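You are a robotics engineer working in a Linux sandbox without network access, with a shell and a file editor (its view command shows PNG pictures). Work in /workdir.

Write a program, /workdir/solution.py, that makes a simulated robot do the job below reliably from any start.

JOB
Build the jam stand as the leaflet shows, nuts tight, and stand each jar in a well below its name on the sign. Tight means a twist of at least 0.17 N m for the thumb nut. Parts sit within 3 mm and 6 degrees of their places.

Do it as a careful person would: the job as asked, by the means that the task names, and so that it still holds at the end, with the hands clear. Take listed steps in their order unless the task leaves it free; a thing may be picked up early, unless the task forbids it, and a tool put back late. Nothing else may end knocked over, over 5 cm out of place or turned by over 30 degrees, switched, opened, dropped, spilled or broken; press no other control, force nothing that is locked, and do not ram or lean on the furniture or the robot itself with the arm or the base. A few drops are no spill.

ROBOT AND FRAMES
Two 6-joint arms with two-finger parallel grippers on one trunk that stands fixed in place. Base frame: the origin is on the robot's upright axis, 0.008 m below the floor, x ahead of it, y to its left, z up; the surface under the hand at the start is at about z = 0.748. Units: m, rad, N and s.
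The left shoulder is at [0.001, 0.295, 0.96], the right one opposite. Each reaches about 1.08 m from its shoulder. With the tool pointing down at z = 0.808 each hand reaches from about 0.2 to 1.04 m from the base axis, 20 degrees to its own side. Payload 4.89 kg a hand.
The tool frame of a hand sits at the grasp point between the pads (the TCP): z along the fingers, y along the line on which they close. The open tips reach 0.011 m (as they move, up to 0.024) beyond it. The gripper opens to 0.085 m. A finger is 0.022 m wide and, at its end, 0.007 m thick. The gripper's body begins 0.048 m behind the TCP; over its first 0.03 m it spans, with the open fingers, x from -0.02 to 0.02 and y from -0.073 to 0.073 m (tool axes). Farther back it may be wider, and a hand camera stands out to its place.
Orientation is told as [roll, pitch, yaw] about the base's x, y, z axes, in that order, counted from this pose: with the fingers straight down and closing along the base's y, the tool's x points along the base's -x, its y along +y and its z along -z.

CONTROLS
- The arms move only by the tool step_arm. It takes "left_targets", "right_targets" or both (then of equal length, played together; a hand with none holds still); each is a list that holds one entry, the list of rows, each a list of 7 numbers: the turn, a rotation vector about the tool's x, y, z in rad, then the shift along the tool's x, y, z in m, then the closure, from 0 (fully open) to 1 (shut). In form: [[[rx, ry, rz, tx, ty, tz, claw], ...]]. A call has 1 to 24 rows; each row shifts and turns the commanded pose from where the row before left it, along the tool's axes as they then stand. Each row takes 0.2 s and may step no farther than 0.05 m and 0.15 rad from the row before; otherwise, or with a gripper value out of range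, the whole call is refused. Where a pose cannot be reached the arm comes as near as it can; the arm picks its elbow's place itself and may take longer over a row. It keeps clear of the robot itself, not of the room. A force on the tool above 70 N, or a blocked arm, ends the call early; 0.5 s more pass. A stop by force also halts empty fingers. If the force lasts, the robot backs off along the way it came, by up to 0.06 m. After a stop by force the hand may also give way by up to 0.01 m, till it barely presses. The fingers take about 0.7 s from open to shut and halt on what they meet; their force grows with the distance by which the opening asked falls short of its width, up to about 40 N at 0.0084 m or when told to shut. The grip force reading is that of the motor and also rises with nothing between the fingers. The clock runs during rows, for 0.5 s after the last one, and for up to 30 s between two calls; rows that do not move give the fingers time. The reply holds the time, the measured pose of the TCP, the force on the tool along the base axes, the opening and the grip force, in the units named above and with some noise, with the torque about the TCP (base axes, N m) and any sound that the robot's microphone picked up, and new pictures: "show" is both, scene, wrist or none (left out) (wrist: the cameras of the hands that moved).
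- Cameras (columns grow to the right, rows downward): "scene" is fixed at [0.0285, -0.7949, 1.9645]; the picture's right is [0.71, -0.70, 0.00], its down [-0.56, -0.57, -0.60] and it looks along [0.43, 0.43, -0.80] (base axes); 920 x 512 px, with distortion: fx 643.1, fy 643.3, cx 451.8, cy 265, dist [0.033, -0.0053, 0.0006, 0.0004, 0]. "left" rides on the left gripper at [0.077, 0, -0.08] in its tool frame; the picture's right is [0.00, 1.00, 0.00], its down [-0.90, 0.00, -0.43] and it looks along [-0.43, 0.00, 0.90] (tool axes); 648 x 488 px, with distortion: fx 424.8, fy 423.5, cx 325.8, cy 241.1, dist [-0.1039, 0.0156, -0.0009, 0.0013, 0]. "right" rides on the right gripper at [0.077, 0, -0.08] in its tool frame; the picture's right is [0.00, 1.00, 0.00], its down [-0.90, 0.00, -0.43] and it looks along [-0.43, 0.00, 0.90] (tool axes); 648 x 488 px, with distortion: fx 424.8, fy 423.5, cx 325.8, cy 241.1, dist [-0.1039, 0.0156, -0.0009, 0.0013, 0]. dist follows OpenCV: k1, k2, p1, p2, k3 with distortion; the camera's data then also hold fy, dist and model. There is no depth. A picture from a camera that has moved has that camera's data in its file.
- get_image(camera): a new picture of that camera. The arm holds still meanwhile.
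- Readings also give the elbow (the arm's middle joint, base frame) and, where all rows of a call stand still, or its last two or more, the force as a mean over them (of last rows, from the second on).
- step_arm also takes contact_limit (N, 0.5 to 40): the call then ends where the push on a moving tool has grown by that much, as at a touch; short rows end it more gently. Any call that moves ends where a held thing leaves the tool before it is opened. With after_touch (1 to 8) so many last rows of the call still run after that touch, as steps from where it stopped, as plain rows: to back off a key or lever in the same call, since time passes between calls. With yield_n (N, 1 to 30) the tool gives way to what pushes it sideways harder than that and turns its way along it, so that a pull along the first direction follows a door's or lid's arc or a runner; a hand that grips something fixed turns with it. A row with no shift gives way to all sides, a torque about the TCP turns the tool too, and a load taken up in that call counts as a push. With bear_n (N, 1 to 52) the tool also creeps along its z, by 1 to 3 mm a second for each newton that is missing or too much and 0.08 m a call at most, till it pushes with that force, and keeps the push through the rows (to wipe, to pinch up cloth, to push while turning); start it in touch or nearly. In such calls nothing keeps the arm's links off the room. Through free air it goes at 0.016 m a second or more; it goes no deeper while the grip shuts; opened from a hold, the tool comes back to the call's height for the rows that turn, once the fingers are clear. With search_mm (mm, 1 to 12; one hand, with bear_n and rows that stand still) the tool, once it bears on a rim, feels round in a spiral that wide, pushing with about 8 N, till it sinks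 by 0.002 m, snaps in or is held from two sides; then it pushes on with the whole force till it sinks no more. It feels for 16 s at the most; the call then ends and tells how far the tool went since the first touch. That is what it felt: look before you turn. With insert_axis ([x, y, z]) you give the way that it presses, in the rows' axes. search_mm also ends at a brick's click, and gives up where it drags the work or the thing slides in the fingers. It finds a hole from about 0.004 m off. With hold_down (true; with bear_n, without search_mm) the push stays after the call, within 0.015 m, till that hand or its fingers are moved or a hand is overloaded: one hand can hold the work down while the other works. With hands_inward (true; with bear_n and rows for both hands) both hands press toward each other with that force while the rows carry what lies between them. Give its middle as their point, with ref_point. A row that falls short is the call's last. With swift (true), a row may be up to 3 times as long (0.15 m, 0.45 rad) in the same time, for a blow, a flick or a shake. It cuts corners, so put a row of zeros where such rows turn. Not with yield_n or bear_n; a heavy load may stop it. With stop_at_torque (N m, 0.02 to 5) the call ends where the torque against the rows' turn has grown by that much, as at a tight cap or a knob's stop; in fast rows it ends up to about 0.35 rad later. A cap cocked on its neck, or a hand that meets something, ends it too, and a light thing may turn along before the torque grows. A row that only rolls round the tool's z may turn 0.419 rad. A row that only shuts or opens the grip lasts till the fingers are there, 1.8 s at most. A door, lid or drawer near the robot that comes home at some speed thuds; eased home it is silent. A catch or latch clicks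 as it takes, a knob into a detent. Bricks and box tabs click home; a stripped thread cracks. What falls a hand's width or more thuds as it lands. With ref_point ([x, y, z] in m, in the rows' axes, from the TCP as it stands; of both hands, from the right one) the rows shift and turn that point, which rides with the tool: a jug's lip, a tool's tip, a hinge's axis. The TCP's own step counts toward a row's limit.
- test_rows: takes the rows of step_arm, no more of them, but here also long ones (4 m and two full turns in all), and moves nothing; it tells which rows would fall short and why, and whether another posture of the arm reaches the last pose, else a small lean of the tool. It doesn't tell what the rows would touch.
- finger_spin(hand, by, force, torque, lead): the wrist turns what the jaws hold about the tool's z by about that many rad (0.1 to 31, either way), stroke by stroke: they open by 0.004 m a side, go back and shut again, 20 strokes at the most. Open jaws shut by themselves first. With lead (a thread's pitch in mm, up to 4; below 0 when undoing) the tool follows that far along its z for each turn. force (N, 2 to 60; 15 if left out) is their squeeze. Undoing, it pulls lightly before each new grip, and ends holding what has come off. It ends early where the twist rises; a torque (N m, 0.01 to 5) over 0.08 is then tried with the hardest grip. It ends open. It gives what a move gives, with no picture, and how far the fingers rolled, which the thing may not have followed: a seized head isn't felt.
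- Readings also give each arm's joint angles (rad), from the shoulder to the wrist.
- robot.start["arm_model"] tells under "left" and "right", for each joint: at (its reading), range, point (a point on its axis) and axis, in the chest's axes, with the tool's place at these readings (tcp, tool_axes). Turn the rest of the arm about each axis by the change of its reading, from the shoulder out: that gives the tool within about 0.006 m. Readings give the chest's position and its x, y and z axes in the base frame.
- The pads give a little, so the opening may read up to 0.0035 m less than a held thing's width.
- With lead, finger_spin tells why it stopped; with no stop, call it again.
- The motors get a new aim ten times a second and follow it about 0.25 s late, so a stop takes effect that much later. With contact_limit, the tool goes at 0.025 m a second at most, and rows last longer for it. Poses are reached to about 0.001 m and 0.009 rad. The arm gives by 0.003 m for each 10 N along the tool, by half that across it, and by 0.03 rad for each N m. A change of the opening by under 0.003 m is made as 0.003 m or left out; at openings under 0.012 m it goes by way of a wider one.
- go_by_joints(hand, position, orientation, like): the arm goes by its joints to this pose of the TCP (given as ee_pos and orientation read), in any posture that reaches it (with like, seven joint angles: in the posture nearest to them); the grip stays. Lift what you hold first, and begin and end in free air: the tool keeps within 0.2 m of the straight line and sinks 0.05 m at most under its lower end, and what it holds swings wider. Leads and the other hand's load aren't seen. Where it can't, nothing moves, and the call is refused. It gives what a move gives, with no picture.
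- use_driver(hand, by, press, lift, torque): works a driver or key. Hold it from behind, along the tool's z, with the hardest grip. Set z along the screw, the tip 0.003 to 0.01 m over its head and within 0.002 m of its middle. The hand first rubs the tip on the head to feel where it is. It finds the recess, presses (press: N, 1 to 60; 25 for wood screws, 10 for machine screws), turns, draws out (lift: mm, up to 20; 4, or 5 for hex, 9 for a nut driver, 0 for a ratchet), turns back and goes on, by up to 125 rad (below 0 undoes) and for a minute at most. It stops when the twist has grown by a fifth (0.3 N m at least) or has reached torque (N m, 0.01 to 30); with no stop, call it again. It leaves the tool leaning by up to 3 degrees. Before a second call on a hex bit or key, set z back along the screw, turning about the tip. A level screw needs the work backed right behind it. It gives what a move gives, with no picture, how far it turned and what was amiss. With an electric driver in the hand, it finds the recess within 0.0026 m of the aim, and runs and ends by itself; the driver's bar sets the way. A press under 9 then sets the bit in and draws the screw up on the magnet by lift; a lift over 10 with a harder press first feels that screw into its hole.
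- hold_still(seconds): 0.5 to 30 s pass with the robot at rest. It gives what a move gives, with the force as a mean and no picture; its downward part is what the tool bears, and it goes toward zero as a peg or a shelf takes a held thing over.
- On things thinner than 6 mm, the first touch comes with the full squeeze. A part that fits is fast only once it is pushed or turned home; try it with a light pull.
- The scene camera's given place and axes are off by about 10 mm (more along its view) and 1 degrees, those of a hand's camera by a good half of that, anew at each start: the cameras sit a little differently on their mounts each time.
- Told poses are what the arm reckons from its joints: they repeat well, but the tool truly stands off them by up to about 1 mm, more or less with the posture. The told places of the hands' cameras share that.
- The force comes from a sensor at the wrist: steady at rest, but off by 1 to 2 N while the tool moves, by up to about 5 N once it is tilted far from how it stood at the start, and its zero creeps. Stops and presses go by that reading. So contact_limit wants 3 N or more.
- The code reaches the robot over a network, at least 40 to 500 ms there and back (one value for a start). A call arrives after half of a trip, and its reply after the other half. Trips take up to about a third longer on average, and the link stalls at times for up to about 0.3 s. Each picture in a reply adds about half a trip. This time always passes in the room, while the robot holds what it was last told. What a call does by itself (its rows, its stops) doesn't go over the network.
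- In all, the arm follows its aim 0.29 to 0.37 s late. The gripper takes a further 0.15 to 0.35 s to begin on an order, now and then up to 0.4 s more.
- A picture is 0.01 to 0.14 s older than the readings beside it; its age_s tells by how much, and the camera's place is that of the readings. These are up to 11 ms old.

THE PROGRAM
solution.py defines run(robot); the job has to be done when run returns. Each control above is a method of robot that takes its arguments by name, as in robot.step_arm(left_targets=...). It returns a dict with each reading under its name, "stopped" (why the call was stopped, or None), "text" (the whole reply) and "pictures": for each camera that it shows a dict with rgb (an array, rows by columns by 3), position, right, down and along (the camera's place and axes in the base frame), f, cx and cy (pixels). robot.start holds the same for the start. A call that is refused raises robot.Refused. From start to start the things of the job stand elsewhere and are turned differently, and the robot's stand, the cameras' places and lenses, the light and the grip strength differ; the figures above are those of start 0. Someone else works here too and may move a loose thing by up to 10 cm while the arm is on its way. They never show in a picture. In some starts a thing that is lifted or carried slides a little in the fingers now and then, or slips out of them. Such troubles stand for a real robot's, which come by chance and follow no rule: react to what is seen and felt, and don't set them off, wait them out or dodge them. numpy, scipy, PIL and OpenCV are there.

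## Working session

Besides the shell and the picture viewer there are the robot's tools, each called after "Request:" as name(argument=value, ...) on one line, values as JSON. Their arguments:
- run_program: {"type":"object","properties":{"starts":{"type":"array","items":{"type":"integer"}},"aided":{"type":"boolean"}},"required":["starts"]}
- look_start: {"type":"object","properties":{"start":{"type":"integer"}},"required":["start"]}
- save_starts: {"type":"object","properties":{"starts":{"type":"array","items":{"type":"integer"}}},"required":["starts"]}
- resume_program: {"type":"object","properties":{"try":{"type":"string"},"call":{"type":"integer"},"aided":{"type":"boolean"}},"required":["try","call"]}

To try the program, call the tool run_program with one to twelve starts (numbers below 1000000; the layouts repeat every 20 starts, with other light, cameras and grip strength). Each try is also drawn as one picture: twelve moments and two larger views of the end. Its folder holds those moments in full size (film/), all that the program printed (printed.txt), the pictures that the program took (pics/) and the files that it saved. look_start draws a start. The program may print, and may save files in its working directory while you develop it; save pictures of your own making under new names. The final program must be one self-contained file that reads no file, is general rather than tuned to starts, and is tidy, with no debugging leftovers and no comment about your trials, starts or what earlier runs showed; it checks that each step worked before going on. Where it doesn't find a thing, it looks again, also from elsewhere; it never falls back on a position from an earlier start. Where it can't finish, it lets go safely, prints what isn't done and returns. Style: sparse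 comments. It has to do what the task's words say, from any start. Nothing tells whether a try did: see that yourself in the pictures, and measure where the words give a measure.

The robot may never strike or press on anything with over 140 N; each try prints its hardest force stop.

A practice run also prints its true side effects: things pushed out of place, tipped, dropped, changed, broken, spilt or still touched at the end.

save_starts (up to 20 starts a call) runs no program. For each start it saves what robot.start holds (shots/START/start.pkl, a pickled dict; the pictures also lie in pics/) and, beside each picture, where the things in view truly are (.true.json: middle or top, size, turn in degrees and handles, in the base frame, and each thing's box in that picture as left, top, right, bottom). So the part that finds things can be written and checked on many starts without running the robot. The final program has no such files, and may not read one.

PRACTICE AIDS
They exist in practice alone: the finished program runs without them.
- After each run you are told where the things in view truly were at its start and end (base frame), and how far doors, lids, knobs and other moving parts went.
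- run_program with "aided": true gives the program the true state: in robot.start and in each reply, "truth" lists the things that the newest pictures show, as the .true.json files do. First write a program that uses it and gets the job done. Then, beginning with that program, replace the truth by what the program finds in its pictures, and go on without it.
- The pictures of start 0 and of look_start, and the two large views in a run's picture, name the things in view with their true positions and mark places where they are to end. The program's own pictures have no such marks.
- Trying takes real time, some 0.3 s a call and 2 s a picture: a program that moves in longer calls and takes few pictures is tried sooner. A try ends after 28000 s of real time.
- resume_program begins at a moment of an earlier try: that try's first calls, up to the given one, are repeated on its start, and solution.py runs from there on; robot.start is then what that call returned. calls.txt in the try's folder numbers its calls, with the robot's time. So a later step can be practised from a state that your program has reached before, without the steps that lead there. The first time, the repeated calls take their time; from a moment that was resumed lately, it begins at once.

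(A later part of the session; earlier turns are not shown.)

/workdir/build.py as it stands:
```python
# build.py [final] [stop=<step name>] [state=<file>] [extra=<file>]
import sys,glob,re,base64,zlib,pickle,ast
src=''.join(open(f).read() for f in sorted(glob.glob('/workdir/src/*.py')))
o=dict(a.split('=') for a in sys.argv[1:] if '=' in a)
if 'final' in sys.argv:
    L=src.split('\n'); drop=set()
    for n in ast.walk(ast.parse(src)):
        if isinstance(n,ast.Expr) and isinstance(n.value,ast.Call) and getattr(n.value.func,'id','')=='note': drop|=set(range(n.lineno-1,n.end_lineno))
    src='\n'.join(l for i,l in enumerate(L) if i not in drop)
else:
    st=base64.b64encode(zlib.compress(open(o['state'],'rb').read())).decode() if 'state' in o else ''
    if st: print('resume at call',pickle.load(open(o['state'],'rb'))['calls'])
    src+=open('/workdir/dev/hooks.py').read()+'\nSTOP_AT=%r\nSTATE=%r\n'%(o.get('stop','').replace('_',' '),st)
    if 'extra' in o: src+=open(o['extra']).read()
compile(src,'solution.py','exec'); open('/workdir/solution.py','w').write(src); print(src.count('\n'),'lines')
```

View /tmp/m.png

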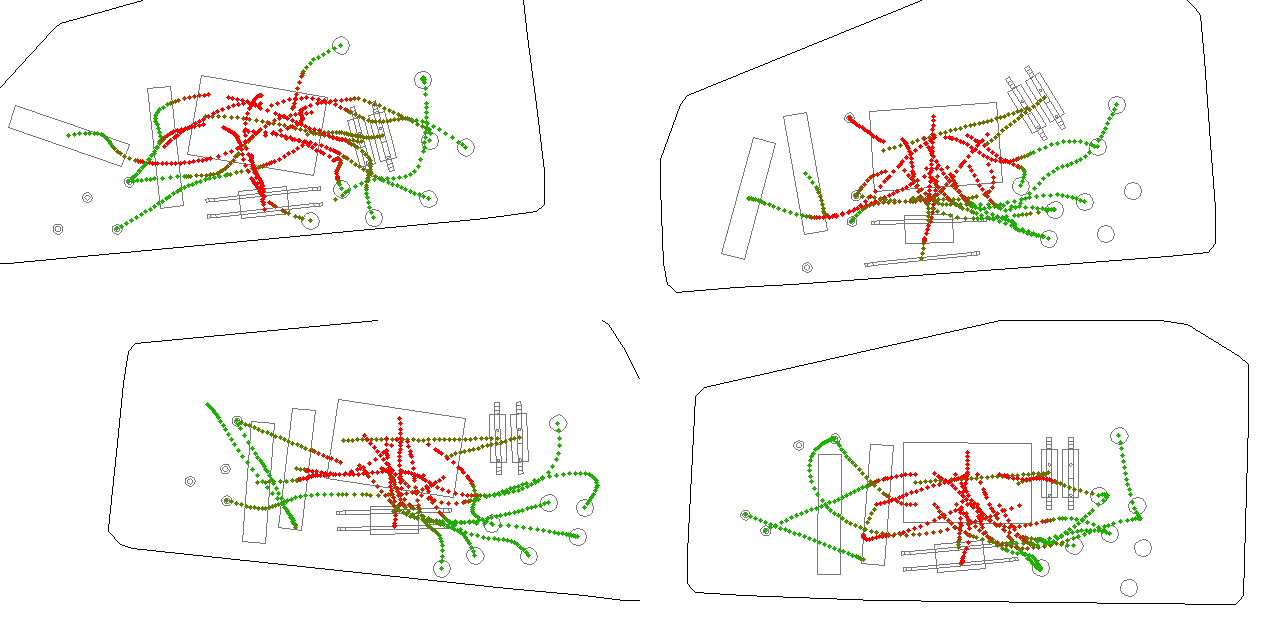

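```bash
cd /workdir && wc -l src/*.py dev/*.py build.py && cat src/g_plan.py
```

```text
    87 src/a_geom.py
   191 src/b_shapes.py
    92 src/bb_body.py
   296 src/c_vision.py
   205 src/d_find.py
   136 src/dd_fallen.py
   129 src/e_arm.py
   269 src/f_room.py
   203 src/g_plan.py
   249 src/h_handle.py
   177 src/j_job.py
    33 dev/bot1.py
    49 dev/collect.py
    77 dev/common.py
     8 dev/edit.py
    72 dev/hooks.py
    41 dev/lib0.py
    14 dev/mont.py
    23 dev/rect.py
    28 dev/t1.py
    25 dev/t10.py
    10 dev/t11.py
    24 dev/t12.py
    14 dev/t2.py
    50 dev/t3.py
    30 dev/t4.py
    10 dev/t5.py
    27 dev/t6.py
    18 dev/t7.py
    24 dev/t8.py
    23 dev/t9.py
    15 build.py
  2649 total


# ---------------------------------------------------------------- choosing a hand and a grasp

HOLDS = dict(  # where the pads' lowest corner goes on a part, x and z in mm, and the price of that hold
    cheek=((18, 64, 0), (18, 72, 2), (0, 64, 3), (40, 72, 5)),
    rail=((0, 14, 0), (0, 17, 1), (40, 15, 2), (-40, 15, 2)),
    sign=((0, 49, 0), (0, 61, 3), (25, 55, 5), (-25, 55, 5)),
    shelf=((0, 2, 0), (20, 2, 4), (-20, 2, 4), (40, 2, 12), (-40, 2, 12)),
    nut=((0, 3, 0), (5, 1.5, 15), (-5, 1.5, 15)),
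    **dict.fromkeys(JAMS, ((0, 14, 0), (0, 23, 2), (0, 32, 6))))
EDGE_HOLDS = dict(  # where the fingers can span a part that lies on its side: x, lower and upper z, in mm
    cheek=[(x, 0, STEPS[0]) for x in (-33, -78)],
    rail=[(x, 0, 26) for x in (-80, -45, 0, 45, 80)],
    sign=[(x, HALVING[1], 85) for x in (-SPAN, SPAN)],
    shelf=[(x, 0, 14) for x in (-54, 54)])
ENTRY = dict(cheek=0.012, rail=0.027, sign=0.027, shelf=0.022, nut=0.008, **dict.fromkeys(JAMS, 0.008))
BACK = pose((0, 0, -0.11))


class Plan:
    """An arm, its tool's pose on a part, where the part goes, and how it is turned when picked and when put.
    With a sequel, the place is in the air and the other arm carries on from there."""

    def __init__(self, cost=np.inf, arm=None, part=None, grip=None, place=None, pick=None, put=None, sequel=None):
        self.cost, self.arm, self.part, self.grip = cost, arm, part, grip
        self.place, self.pick, self.put, self.sequel = place, pick, put, sequel

    def __lt__(self, other):
        return self.cost < other.cost


def pinches(width, holds, tilts, flips):
    """Tool poses that come down z and close across y, each with its price."""
    pads = pose((0, 0, 0.011 - tip_reach(width)))
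    for (x, z, price), tilt, flip in itertools.product(holds, np.multiply(tilts, DEG), flips):
        middle = np.array([x, 0, z + 11 * (np.cos(tilt) + abs(np.sin(tilt)))]) * MM
        yield pose(middle) @ pitched(tilt) @ yawed(flip) @ TOOL_DOWN @ pads, price + (tilt / (18 * DEG)) ** 2


def top_grasps(part, tilts=range(-48, 49, 8)):
    body = hand_spheres(part.shape.width)
    body = body[body[:, 3] > 0.012]
    flips = (0, np.pi) if part.kind in ("cheek", "sign") else (0,)
    return [(grip, price) for grip, price in pinches(part.shape.width, HOLDS[part.kind], tilts, flips)
            if (part.shape.distance(apply(grip, body[:, :3])) > body[:, 3] + 0.005).all()]


def bottom_grasps(part):
    over = pose(2 * part.shape.middle) @ rolled(np.pi)
    return [(over @ grip, price) for grip, price in top_grasps(part) if part.kind != "cheek"]


def edge_grasps(part):
    grasps, depth = [], part.shape.high[1] / MM - min(part.shape.width / MM - 1.7, 25)
    for (x, low, high), side in itertools.product(EDGE_HOLDS[part.kind], (-1, 1)):
        face = pose((0, 0, (low + high) / 2 * MM)) @ rolled(side * np.pi / 2)
        tilts = [45 * np.sign(x)] if part.kind == "sign" else range(-45, 46, 15)
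        grasps += [(face @ grip, price)
                   for grip, price in pinches((high - low) * MM, [(x, depth, 6 + abs(x) / 30)], tilts, (0, np.pi))]
    return grasps


def span(part, grip):
    """How wide the part is between the pads."""
    if abs(grip[2, 1]) < 0.7:
        return part.shape.width
    _, low, high = EDGE_HOLDS[part.kind][0]
    return (high - low) * MM


def symmetries(part):
    count = 24 if part.shape.round else 1 if part.kind in ("cheek", "sign") else 2
    return [yawed(2 * np.pi * i / count) for i in range(count)]


def on_its_side(shape):
    return pose(shape.high[1] * UP) @ pitched(np.pi / 2) @ pose(-shape.middle)


def pick_variants(part):
    """The ways a part may stand when the fingers have closed on it, with prices. The rail stands so close
    to the sign that the hand has to lean it away, as far as its rack allows."""
    leans = (0, 10, -10) if part.kind == "rail" else (0,)
    return [(pose(0.005 * UP, (lean * DEG, 0, 0)) @ pose(-0.005 * UP) @ S, abs(lean))
            for S in symmetries(part) for lean in leans]


class Planner:
    def __init__(self, room):
        self.room = room

    def prices(self, arm, part, poses, width, roll_weight=1):
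        """How awkward each tool pose on a part is; infinite where it is out of reach or collides."""
        poses = np.array(poses)
        able = Posture(arm.hand, pose((ENTRY[part.kind] + 0.006) * UP) @ poses).possible & (poses[:, 2, 2] < -0.35)
        prices = np.full(len(poses), np.inf)
        if able.any():
            posture = Posture(arm.hand, poses[able])
            known, unknown = self.room.gaps(*posture.spheres(width + 0.007), without=part)
            strain = Posture(arm.hand, pose(0.08 * UP) @ poses[able]).stretch - 0.8
            prices[able] = (np.where(known > 0.0005, (np.maximum(0.009 - known, 0) / 0.002) ** 2, np.inf)
                            + (np.maximum(0.03 - unknown, 0) / 0.012) ** 2 + (np.maximum(strain, 0) / 0.012) ** 2
                            + roll_weight * (posture.roll / (100 * DEG)) ** 2)
        return prices

    def direct(self, part, place, grasps, rest=np.eye(4), roll_weight=1):
        """The best way to bring a part to a place in one of the grasps."""
        picks, pick_prices = zip(*pick_variants(part))
        goal, puts, plan = place(), [S @ rest for S in symmetries(part)], Plan()
        for (grip, price), arm in itertools.product(sorted(grasps, key=lambda grasp: grasp[1]), self.room.arms):
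            if price < plan.cost:
                take = self.prices(arm, part, [part.T @ S @ grip for S in picks], part.shape.width) + pick_prices
                if price + take.min() < plan.cost:
                    give = self.prices(arm, part, [goal @ S @ grip for S in puts], part.shape.width, roll_weight)
                    plan = min(plan, Plan(price + take.min() + give.min(), arm, part, grip, place,
                                          picks[take.argmin()], puts[give.argmin()]))
        return plan

    def meeting(self, part, giver, first, second):
        """The best pose, and its price, for a part that both hands hold from above, the giver with the first grip."""
        room, (across, down) = self.room, unit(np.array([first[:3, 2] - second[:3, 2], first[:3, 2] + second[:3, 2]]))
        frame = pose((first + second)[:3, 3] / 2, np.array([np.cross(down, across), across, -down]).T)
        places = np.array(list(itertools.product(np.arange(0.5, 0.95, 0.08), np.arange(-0.3, 0.31, 0.1),
                                                 room.floor + np.array([0.08, 0.13, 0.19, 0.26, 0.33]))))
        poses = np.array([pose(place) @ yawed(yaw * DEG) for place in places[depth_in(room.table, places) > 0.1]
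                          for yaw in 90 * (1 + giver.side) + np.arange(-60, 61, 20)]) @ inverse(frame)
        cost = 60 * (poses @ frame)[:, 2, 3] - 60 * room.floor
        points = part.shape.rims[::6, :3] @ poses[:, :3, :3].swapaxes(1, 2) + poses[:, None, :3, 3]
        cost[np.minimum(*room.gaps(points, np.array(0.03), part)) < 0] = np.inf
        for arm, grip in ((giver, first), (room.other(giver), second), (room.other(giver), second @ BACK)):
            cost[~Posture(arm.hand, poses @ grip).possible] = np.inf
            cost[cost < np.inf] += 3 * self.prices(arm, part, poses[cost < np.inf] @ grip, span(part, grip))
        return poses[cost.argmin()], cost.min()

    def handover(self, part, place):
        """The best way for one hand to lift a fallen part, and for the other to take it on to a place."""
        pairs, puts, grasps = [], symmetries(part), top_grasps(part)
        firsts = edge_grasps(part) + [(S @ grip, price) for grip, price in grasps + bottom_grasps(part) for S in puts]
        for giver, taker in itertools.permutations(self.room.arms):
            takes = [(price + self.prices(giver, part, [part.T @ grip], span(part, grip))[0], grip)
                     for grip, price in firsts]
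            takes = sorted((take for take in takes if take[0] < np.inf), key=lambda take: take[0])[:12]
            for grip, price in grasps if takes else ():
                give = price + self.prices(taker, part, [place() @ S @ grip for S in puts], part.shape.width)
                for (cost, first), pick in itertools.product(takes if give.min() < np.inf else (), puts):
                    apart = first[:3, 2] @ (pick @ grip)[:3, 2]
                    if -0.45 < apart < 0.45 and hands_gap(part, first, pick @ grip) > 0.012:
                        sequel = Plan(0, taker, part, grip, place, pick, puts[give.argmin()])
                        pairs.append(Plan(cost + give.min(), giver, part, first, None, np.eye(4), None, sequel))
        pairs = sorted(pairs)[:60:4]
        for plan in pairs:
            T, price = self.meeting(part, plan.arm, plan.grip, plan.sequel.pick @ plan.sequel.grip)
            plan.place, plan.cost = T.copy, plan.cost + price + 20
        return min(pairs, default=Plan())

    def toward(self, part, place, halt=None):
        """The best plan that takes a part to its place or, failing that, to where it can be grasped anew."""
        def onward():
            if part.kind == "nut":
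                return self.direct(part, place, top_grasps(part, [0])[:1], roll_weight=6)
            return self.direct(part, place, top_grasps(part))

        plans = [onward()]
        if plans[0].cost > 40:
            halt = halt or self.free_spot(part).copy
            first = self.direct(part, halt, top_grasps(part))
            if first.cost > 40 and part.shape.round:
                first = min(first, self.direct(part, halt, bottom_grasps(part), on_its_side(part.shape)))
            elif first.cost > 40:
                plans.append(self.handover(part, place))
                first = min(first, self.handover(part, halt))
            origin, part.T = part.T, halt()
            first.cost += 25 + onward().cost
            plans, part.T = plans + [first], origin
        return min(plans)

    def make_room(self, part, place):
        """A plan that moves a neighbour aside which keeps the hands from a part."""
        plans = [Plan()]
        for other in sorted(self.room.loose, key=lambda other: part.distance(apply(other.T, other.shape.core)).min())[1:4]:
            spot = self.free_spot(other)
            plan = self.direct(other, spot.copy, top_grasps(other))
            origin, other.T = other.T, spot
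            plan.cost += self.toward(part, place).cost
            plans, other.T = plans + [plan], origin
        return min(plans)

    def free_spot(self, part):
        """An open place on the table that both arms reach."""
        places = grid(WORKSPACE[::2], self.room.floor, 0.02).reshape(-1, 3)
        places = places[depth_in(self.room.table, places) > 0.05]
        far = np.max([norm(places[:, :2] - (0.06, 0.42 * side)) for side in (-1, 1)], 0)
        best_score, best = -np.inf, None
        outline = part.shape.rims[::8, :3]
        for yaw in (0,) if part.shape.round else np.arange(0, np.pi, 15 * DEG):
            points = places[far < 0.95, None] + apply(yawed(yaw), outline)
            gap = gaps_to([other for other in self.room.scene if other is not part], points, 0, 0.08).min(1)
            gap = np.minimum(gap, np.minimum(self.room.clutter.query(points)[0], depth_in(self.room.table, points)).min(1))
            score = gap - 0.3 * np.maximum(far[far < 0.95] - 0.87, 0) - 0.02 * far[far < 0.95]
            if score.max() > best_score:
                best_score, best = score.max(), pose(places[far < 0.95][score.argmax()]) @ yawed(yaw)
        return best
```

```bash
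cd /workdir && cat src/a_geom.py src/b_shapes.py src/bb_body.py
```

```text
"""Builds the jam stand in the leaflet's order and stands the jars below their names."""
import itertools
from functools import partial

import cv2
import numpy as np
from scipy import ndimage
from scipy.spatial import KDTree
from scipy.spatial.transform import Rotation

MM = 0.001
DEG = np.pi / 180
UP = np.array([0.0, 0.0, 1.0])
HANDS = ("left", "right")


# ---------------------------------------------------------------- poses

def pose(position=(0, 0, 0), turn=(0, 0, 0)):
    """A 4 x 4 pose from a position and a rotation vector or matrix."""
    T = np.eye(4)
    turn = np.asarray(turn, float)
    T[:3, :3] = turn if turn.ndim == 2 else cv2.Rodrigues(turn)[0]
    T[:3, 3] = position
    return T


def inverse(T):
    return pose(-T[:3, :3].T @ T[:3, 3], T[:3, :3].T)


def apply(T, points):
    return np.asarray(points, float) @ T[:3, :3].T + T[:3, 3]


def shifted(T, by):
    return pose(T[:3, 3] + by, T[:3, :3])


def yawed(angle):
    return pose(turn=(0, 0, angle))


def pitched(angle):
    return pose(turn=(0, angle, 0))


def rolled(angle):
    return pose(turn=(angle, 0, 0))


def turn_of(T):
    return Rotation.from_matrix(T[:3, :3]).as_rotvec()


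def yaw_of(T):
    return np.arctan2(T[1, 0], T[0, 0])


def wrap(angle):
    return (angle + np.pi) % (2 * np.pi) - np.pi


def norm(v):
    return np.linalg.norm(v, axis=-1)


def unit(v):
    return v / np.maximum(norm(v), 1e-12)[..., None]


def swing(a, b):
    """The smallest rotation vector that takes direction a to direction b."""
    axis = np.cross(a, b)
    return unit(axis) * np.arctan2(norm(axis), a @ b)


HALF_TURN = yawed(np.pi)
TOOL_DOWN = pose(turn=np.diag([-1.0, 1.0, -1.0]))
CAMERA_MOUNT = pose((0.077, 0, -0.08), np.array([[0, 1, 0], [-0.9028, 0, -0.43], [-0.43, 0, 0.9028]]).T)


def viewpoint(target, distance, heading, slant):
    """The tool pose whose camera sees the target along a heading, slanted from the vertical."""
    T = yawed(heading) @ pitched(25.5 * DEG - slant) @ TOOL_DOWN
    camera = T @ CAMERA_MOUNT
    return shifted(T, np.asarray(target) - distance * camera[:3, 2] - camera[:3, 3])


# ---------------------------------------------------------------- shapes of the parts (mm)

SPAN = 130.0                    # from the stand's middle to each cheek
SLOT = (90.6, 6.7, 12.0)        # half length, half width, depth
STEPS = (50.0, 100.0)           # heights of a cheek's two treads
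STUDS = (-55.0, 21.0)
STUD = (3.0, 22.0)              # radius, length
PITCH = 1.0
RISERS = (-14.0, 62.0)
NOTCH = (76.0, 4.6, 15.0)       # a cheek's notches: from its middle, half width, depth
HALVING = (6.7, 12.0)           # the notches of rail and sign: half width, depth
WELLS = (81.0, 27.0, -27.0, -81.0)
WELL = (22.1, 8.0)              # radius, depth
HOLE = 3.6
NUT = (12.4, 16.0, 3.25)         # radius, height, bore radius
COLLAR = (6.5, 4.8)             # under the nut: radius, height
JAR = (21.5, 48.0)              # radius, height
LABEL = (9.6, 29.4)             # a jar's label: lower and upper edge
JAMS = ("strawberry", "apricot", "gooseberry", "blackberry")


class Shape:
    """A solid made of boxes and upright cylinders, with points along its edges."""

    def __init__(self, colour):
        self.colour = colour
        self.boxes, self.drums, self.rims, self.flanks = [], [], [], []

    def line(self, a, b, face1, face2, width1, width2, hollow=False):
        a, b = np.asarray(a, float), np.asarray(b, float)
        length = norm(b - a)
        count = int(max(2, min(length / 3, 6 + length / 12)))
        for t in np.linspace(2.5, length - 2.5, count):
            self.rims.append([*(a + t * unit(b - a)), *unit(b - a), *face1, *face2, width1, width2, hollow])

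    def plate(self, cuts, lows, highs, thickness):
        """A plate in the x-z plane, made of upright strips side by side."""
        strips = list(zip(cuts, cuts[1:], lows, highs))
        self.boxes += [[(x0, -thickness / 2, lo), (x1, thickness / 2, hi)] for x0, x1, lo, hi in strips]
        outline = [(x, 0, lo) for x0, x1, lo, _ in strips for x in (x0, x1)]
        outline += [(x, 0, hi) for x0, x1, _, hi in strips[::-1] for x in (x1, x0)]
        corners = np.array([p for p in outline if outline.count(p) == 1], float)
        sides = np.roll(corners, -1, 0) - corners
        y = np.array([0.0, 1.0, 0.0])
        faces = np.cross(y, unit(sides))
        for i, p in enumerate(corners):
            for out in (y, -y):
                start = p + out * thickness / 2
                self.line(start, start + sides[i], out, faces[i], min(highs) - min(lows), thickness)
            self.line(p - y * thickness / 2, p + y * thickness / 2, faces[i - 1], faces[i],
                      norm(sides[i - 1]), norm(sides[i]), hollow=sides[i] @ faces[i - 1] > 0)
        return self

    def circle(self, x, y, z, radius, top_width, wall_height, count, inward=False, under=False):
        for angle in (np.arange(count) + 0.5) * 2 * np.pi / count:
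            out = np.array([np.cos(angle), np.sin(angle), 0])
            self.rims.append([*((x, y, z) + radius * out), *np.cross(UP, out), *(-UP if under else UP),
                              *(-out if inward else out), top_width, wall_height, False])
        return self

    def band(self, radius, heights):
        for z, angle in itertools.product(heights, np.arange(20) * np.pi / 10):
            out = np.array([np.cos(angle), np.sin(angle), 0])
            self.rims.append([*(radius * out + z * UP), *np.cross(UP, out), *out, *out, 6, 6, False])

    def drum(self, x, y, radius, low, high, outline=()):
        self.drums.append((x, y, radius, low, high))
        self.flanks += [(x, y, z, radius) for z in outline]
        return self

    def finish(self):
        self.boxes = np.array(self.boxes, float).reshape(-1, 2, 3) * MM
        self.drums = np.array(self.drums, float).reshape(-1, 5) * MM
        self.flanks = np.array(self.flanks, float).reshape(-1, 4) * MM
        self.rims = np.array(self.rims, float)
        self.rims[:, [0, 1, 2, 12, 13]] *= MM
        self.high = self.rims[:, :3].max(0)
        self.low = self.high * (-1, -1, 0)
        self.middle = (self.low + self.high) / 2
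        self.radius = norm(self.high - self.middle)
        self.width = 2 * self.high[1]
        self.round = len(self.boxes) == 0
        spots = np.random.default_rng(0).uniform(self.low, self.high, (4000, 3))
        spots = spots[self.distance(spots) < -0.002]
        self.core = self.coloured = spots[:120]
        if self.colour in JAMS:
            self.core = spots[spots[:, 2] > (JAR[1] - 9) * MM][:120]
            self.coloured = spots[np.digitize(spots[:, 2] / MM, LABEL) != 1][:120]
        ring = np.exp(2j * np.pi * np.arange(12) / 12)
        self.hulls = [np.array(list(itertools.product(*box.T))) for box in self.boxes]
        self.hulls += [np.array([(x + p.real, y + p.imag, z) for p in radius * ring for z in ends])
                       for x, y, radius, *ends in self.drums]
        return self

    def distance(self, points):
        """Signed distance of points, given in the shape's frame, from its surface."""
        result = np.full(points.shape[:-1], np.inf)
        for low, high in self.boxes:
            q = np.maximum(low - points, points - high)
            result = np.minimum(result, norm(np.maximum(q, 0)) + np.minimum(q.max(-1), 0))
        for x, y, radius, low, high in self.drums:
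            q = np.stack([norm(points[..., :2] - (x, y)) - radius,
                          np.maximum(low - points[..., 2], points[..., 2] - high)], -1)
            result = np.minimum(result, norm(np.maximum(q, 0)) + np.minimum(q.max(-1), 0))
        return result

    def hides(self, eye, points, margin):
        """Which of the points lie behind the shape, grown by a margin, as seen from the eye."""
        rays = points - eye + 1e-12
        hidden = boxes_hide(self.boxes, eye, rays, margin)
        for x, y, radius, low, high in self.drums:
            off = eye[:2] - (x, y)
            a, b = (rays[:, :2] ** 2).sum(1), rays[:, :2] @ off
            square = b * b - a * (off @ off - (radius + margin) ** 2)
            root = np.sqrt(np.maximum(square, 0))
            ends = (np.array([[low - margin], [high + margin]]) - eye[2]) / rays[:, 2]
            enter = np.maximum((-b - root) / a, ends.min(0))
            leave = np.minimum((-b + root) / a, ends.max(0))
            hidden |= (square > 0) & (enter < np.minimum(leave, 1)) & (leave > 0)
        return hidden


def boxes_hide(boxes, eye, rays, margin):
    hidden = np.zeros(len(rays), bool)
    for low, high in boxes:
        a, b = (low - margin - eye) / rays, (high + margin - eye) / rays
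        enter, leave = np.minimum(a, b).max(1), np.maximum(a, b).min(1)
        hidden |= (enter < np.minimum(leave, 1)) & (leave > 0)
    return hidden


def make_shapes():
    """Each frame lies in the middle of the underside. The plinth's and a cheek's x run from front to back;
    the x of rail, shelf and sign runs along them, and the sign's names face its +y."""
    plinth = Shape("walnut").plate((-100, 100), (0,), (20,), 320)
    length, width, depth = SLOT
    for y, s in itertools.product((-SPAN, SPAN), (-1, 1)):
        plinth.line((-length, y + s * width, 20), (length, y + s * width, 20), UP, (0, -s, 0), 20, 1000)
        plinth.line((s * length, y - width, 20), (s * length, y + width, 20), UP, (-s, 0, 0), 10, 1000)

    at, half, depth = NOTCH
    cheek = Shape("beech").plate(
        (-90, -at - half, -at + half, *RISERS, at - half, at + half, 90), (0,) * 7,
        (STEPS[0], STEPS[0] - depth, STEPS[0], STEPS[1], 135, 135 - depth, 135), 12)
    for x, z in zip(STUDS, STEPS):
        cheek.drum(x, 0, STUD[0], z, z + STUD[1])

    half, depth = HALVING
    cuts = (-144, -SPAN - half, -SPAN + half, SPAN - half, SPAN + half, 144)
    rail = Shape("pine").plate(cuts, (0, depth, 0, depth, 0), (26,) * 5, 8)
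    sign = Shape("blue").plate(cuts, (0, depth, 0, depth, 0), (85,) * 5, 8)

    shelf = Shape("beech").plate((-150, 150), (0,), (14,), 58)
    for x in WELLS:
        shelf.circle(x, 0, 14, WELL[0], 7, 1000, 24, inward=True)
    for x in (-SPAN, SPAN):
        shelf.circle(x, 0, 14, HOLE, 15, 1000, 12, inward=True)

    radius, height, bore = NUT
    nut = Shape("brass").drum(0, 0, radius, COLLAR[1], height, outline=(6, 8.5, 11, 13.5))
    nut.circle(0, 0, height, radius, 9, height, 28).circle(0, 0, height, bore, 9, 1000, 12, inward=True)
    nut.circle(0, 0, COLLAR[1], radius, 9, height, 20, under=True)
    nut.drum(0, 0, COLLAR[0], 0, COLLAR[1]).circle(0, 0, 0, COLLAR[0], 3, COLLAR[1], 12, under=True)
    nut.circle(0, 0, 0, bore, 3, 1000, 12, inward=True, under=True)

    shapes = dict(plinth=plinth, cheek=cheek, rail=rail, sign=sign, shelf=shelf, nut=nut)
    radius, height = JAR
    for jam in JAMS:
        jar = Shape(jam).drum(0, 0, radius, 0, height, outline=(4, 7, 28, 30, 41, 43, 45))
        jar.circle(0, 0, height - 0.3, radius - 0.5, 40, 10, 36).band(radius, LABEL)
        shapes[jam] = jar.circle(0, 0, 1, radius - 0.5, 40, 8, 16, under=True)
    shapes["cheek rack"] = Shape("pine").plate((-60, 60), (0,), (21,), 40)
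    shapes["sign rack"] = Shape("pine").plate((-60, 60), (0,), (15,), 70)
    return {kind: shape.finish() for kind, shape in shapes.items()}


SHAPES = make_shapes()


class Part:
    def __init__(self, kind, T, strayed=False):
        self.kind, self.shape, self.T, self.strayed = kind, SHAPES[kind], T, strayed

    @property
    def middle(self):
        return apply(self.T, self.shape.middle)

    def distance(self, points):
        return self.shape.distance(apply(inverse(self.T), points))


# ---------------------------------------------------------------- the robot's own body

SIDE = dict(left=1, right=-1)
OPEN = 0.085
FULL_STRETCH = 0.8135
FULL_ROLL = 169 * DEG


def tip_reach(opening):
    """How far the finger tips stand beyond the TCP; the fingers swing on links as they close."""
    return np.sqrt(0.0571 ** 2 - (opening / 2 - 0.005) ** 2) - 0.0327


def hand_spheres(opening):
    """Centres in the tool frame and radii of spheres that fill the fingers, the hand and its camera."""
    half, tip = opening / 2 / MM, tip_reach(opening) / MM
    shut = 1 - opening / OPEN
    finger = [(x, half + 3.5, tip - 3.2, 3.8) for x in (-7.8, 0, 7.8)]
    finger += [(x, half + 10.5, tip - back, 4.7) for x in (-7, 0, 7) for back in (12, 20, 28, 36)]
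    knee, hip = np.array([half + 24, tip - 52]), np.array([60 - 7 * shut, -87 + 24 * shut])
    finger += [(x, *p, 7) for x in (-7, 7) for p in (knee + (-8, 8), *np.linspace(knee, hip, 5))]
    finger += [(x, 0.5 * half + 11, -54, 10) for x in (-10, 10)]
    spheres = [(x, side * y, z, r) for x, y, z, r in finger for side in (-1, 1)]
    spheres += [(0, y, -83, 22) for y in (-25, 0, 25)] + [(0, 0, -z, 42) for z in range(120, 290, 32)]
    spheres += [(83, y, -94, 17) for y in (-10, 10)] + [(62, 0, -122, 20)]
    return np.array(spheres) * MM


class Posture:
    """How an arm stands for each of a stack of tool poses."""

    def __init__(self, hand, poses):
        self.poses, side = np.asarray(poses), SIDE[hand]
        self.shoulder = np.array([0.06, side * 0.42, 0.96])
        x, z = self.poses[..., :3, 0], self.poses[..., :3, 2]
        wrist = self.poses[..., :3, 3] - 0.242 * z - self.shoulder
        self.pan = np.arctan2(wrist[..., 1], wrist[..., 0])
        self.pan += side * np.arcsin(np.minimum(0.134 / norm(wrist[..., :2]), 1))
        self.ahead = np.stack([np.cos(self.pan), np.sin(self.pan), 0 * self.pan], -1)
        self.outward = side * np.cross(UP, self.ahead)
        self.link = side * unit(np.cross(z, self.outward))
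        self.joint = wrist - 0.1 * self.link
        self.stretch = np.hypot((self.joint * self.ahead).sum(-1), self.joint[..., 2])
        self.roll = np.arctan2((x * np.cross(z, self.link)).sum(-1), -(x * self.link).sum(-1))
        self.possible = (self.stretch < FULL_STRETCH) & ((self.joint * self.ahead).sum(-1) > 0.2)
        self.possible &= (abs(self.roll) < FULL_ROLL) & (abs((z * self.outward).sum(-1)) < 0.8)

    def spheres(self, opening):
        """Centres and radii of spheres that fill the hand, the wrist and the forearm."""
        hand = hand_spheres(opening)
        centres = hand[:, :3] @ self.poses[..., :3, :3].swapaxes(-1, -2) + self.poses[..., None, :3, 3]
        bend = np.arccos(np.clip((self.stretch ** 2 + 0.392 ** 2 - 0.425 ** 2) / (2 * 0.392 * self.stretch), -1, 1))
        slope = (bend - np.arcsin(self.joint[..., 2] / self.stretch))[..., None]
        back = UP * np.sin(slope) - self.ahead * np.cos(slope)
        offsets = [0.05 * self.link, -0.02 * self.link] + [d * self.outward for d in (0.05, 0.1, 0.15)]
        offsets += [0.127 * self.outward + d * back for d in np.arange(0.06, 0.4, 0.06)]
        arm = np.stack(offsets, -2) + (self.shoulder + self.joint)[..., None, :]
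        return np.concatenate([centres, arm], -2), np.r_[hand[:, 3], np.full(len(offsets), 0.048)]


def within_reach(hand, T):
    """The pose, drawn toward the shoulder if the arm cannot stretch so far."""
    for _ in range(3):
        posture = Posture(hand, T)
        T = shifted(T, -posture.ahead * max(0, posture.stretch - FULL_STRETCH))
    return T


def between(hand, A, B, shares):
    """Poses on the way from A to B; the wrist rolls the way round that its stop leaves free."""
    ends = []
    for T in (A, B):
        lean, posture = swing(-UP, T[:3, 2]), Posture(hand, T)
        spin, unwound = yaw_of(pose(turn=-lean) @ T @ TOOL_DOWN), posture.pan + posture.roll
        ends.append(np.r_[T[:3, 3], lean, unwound + wrap(spin - unwound)])
    steps = ends[0] + np.outer(shares, ends[1] - ends[0])
    return [pose(step[:3], step[3:6]) @ yawed(step[6]) @ TOOL_DOWN for step in steps]


def gaps_to(parts, centres, radii, far=0.06):
    """For each sphere the gap to the nearest of the parts, up to far."""
    flat, sizes = centres.reshape(-1, 3), np.broadcast_to(radii, centres.shape[:-1]).ravel()
    gaps = np.full(len(flat), far)
    for part in parts:
        local = apply(inverse(part.T), flat)
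        near = np.ones(len(flat), bool)
        for axis in range(3):
            near &= abs(local[:, axis]) < part.shape.high[axis] + sizes + far
        gaps[near] = np.minimum(gaps[near], part.shape.distance(local[near]) - sizes[near])
    return gaps.reshape(centres.shape[:-1])
```

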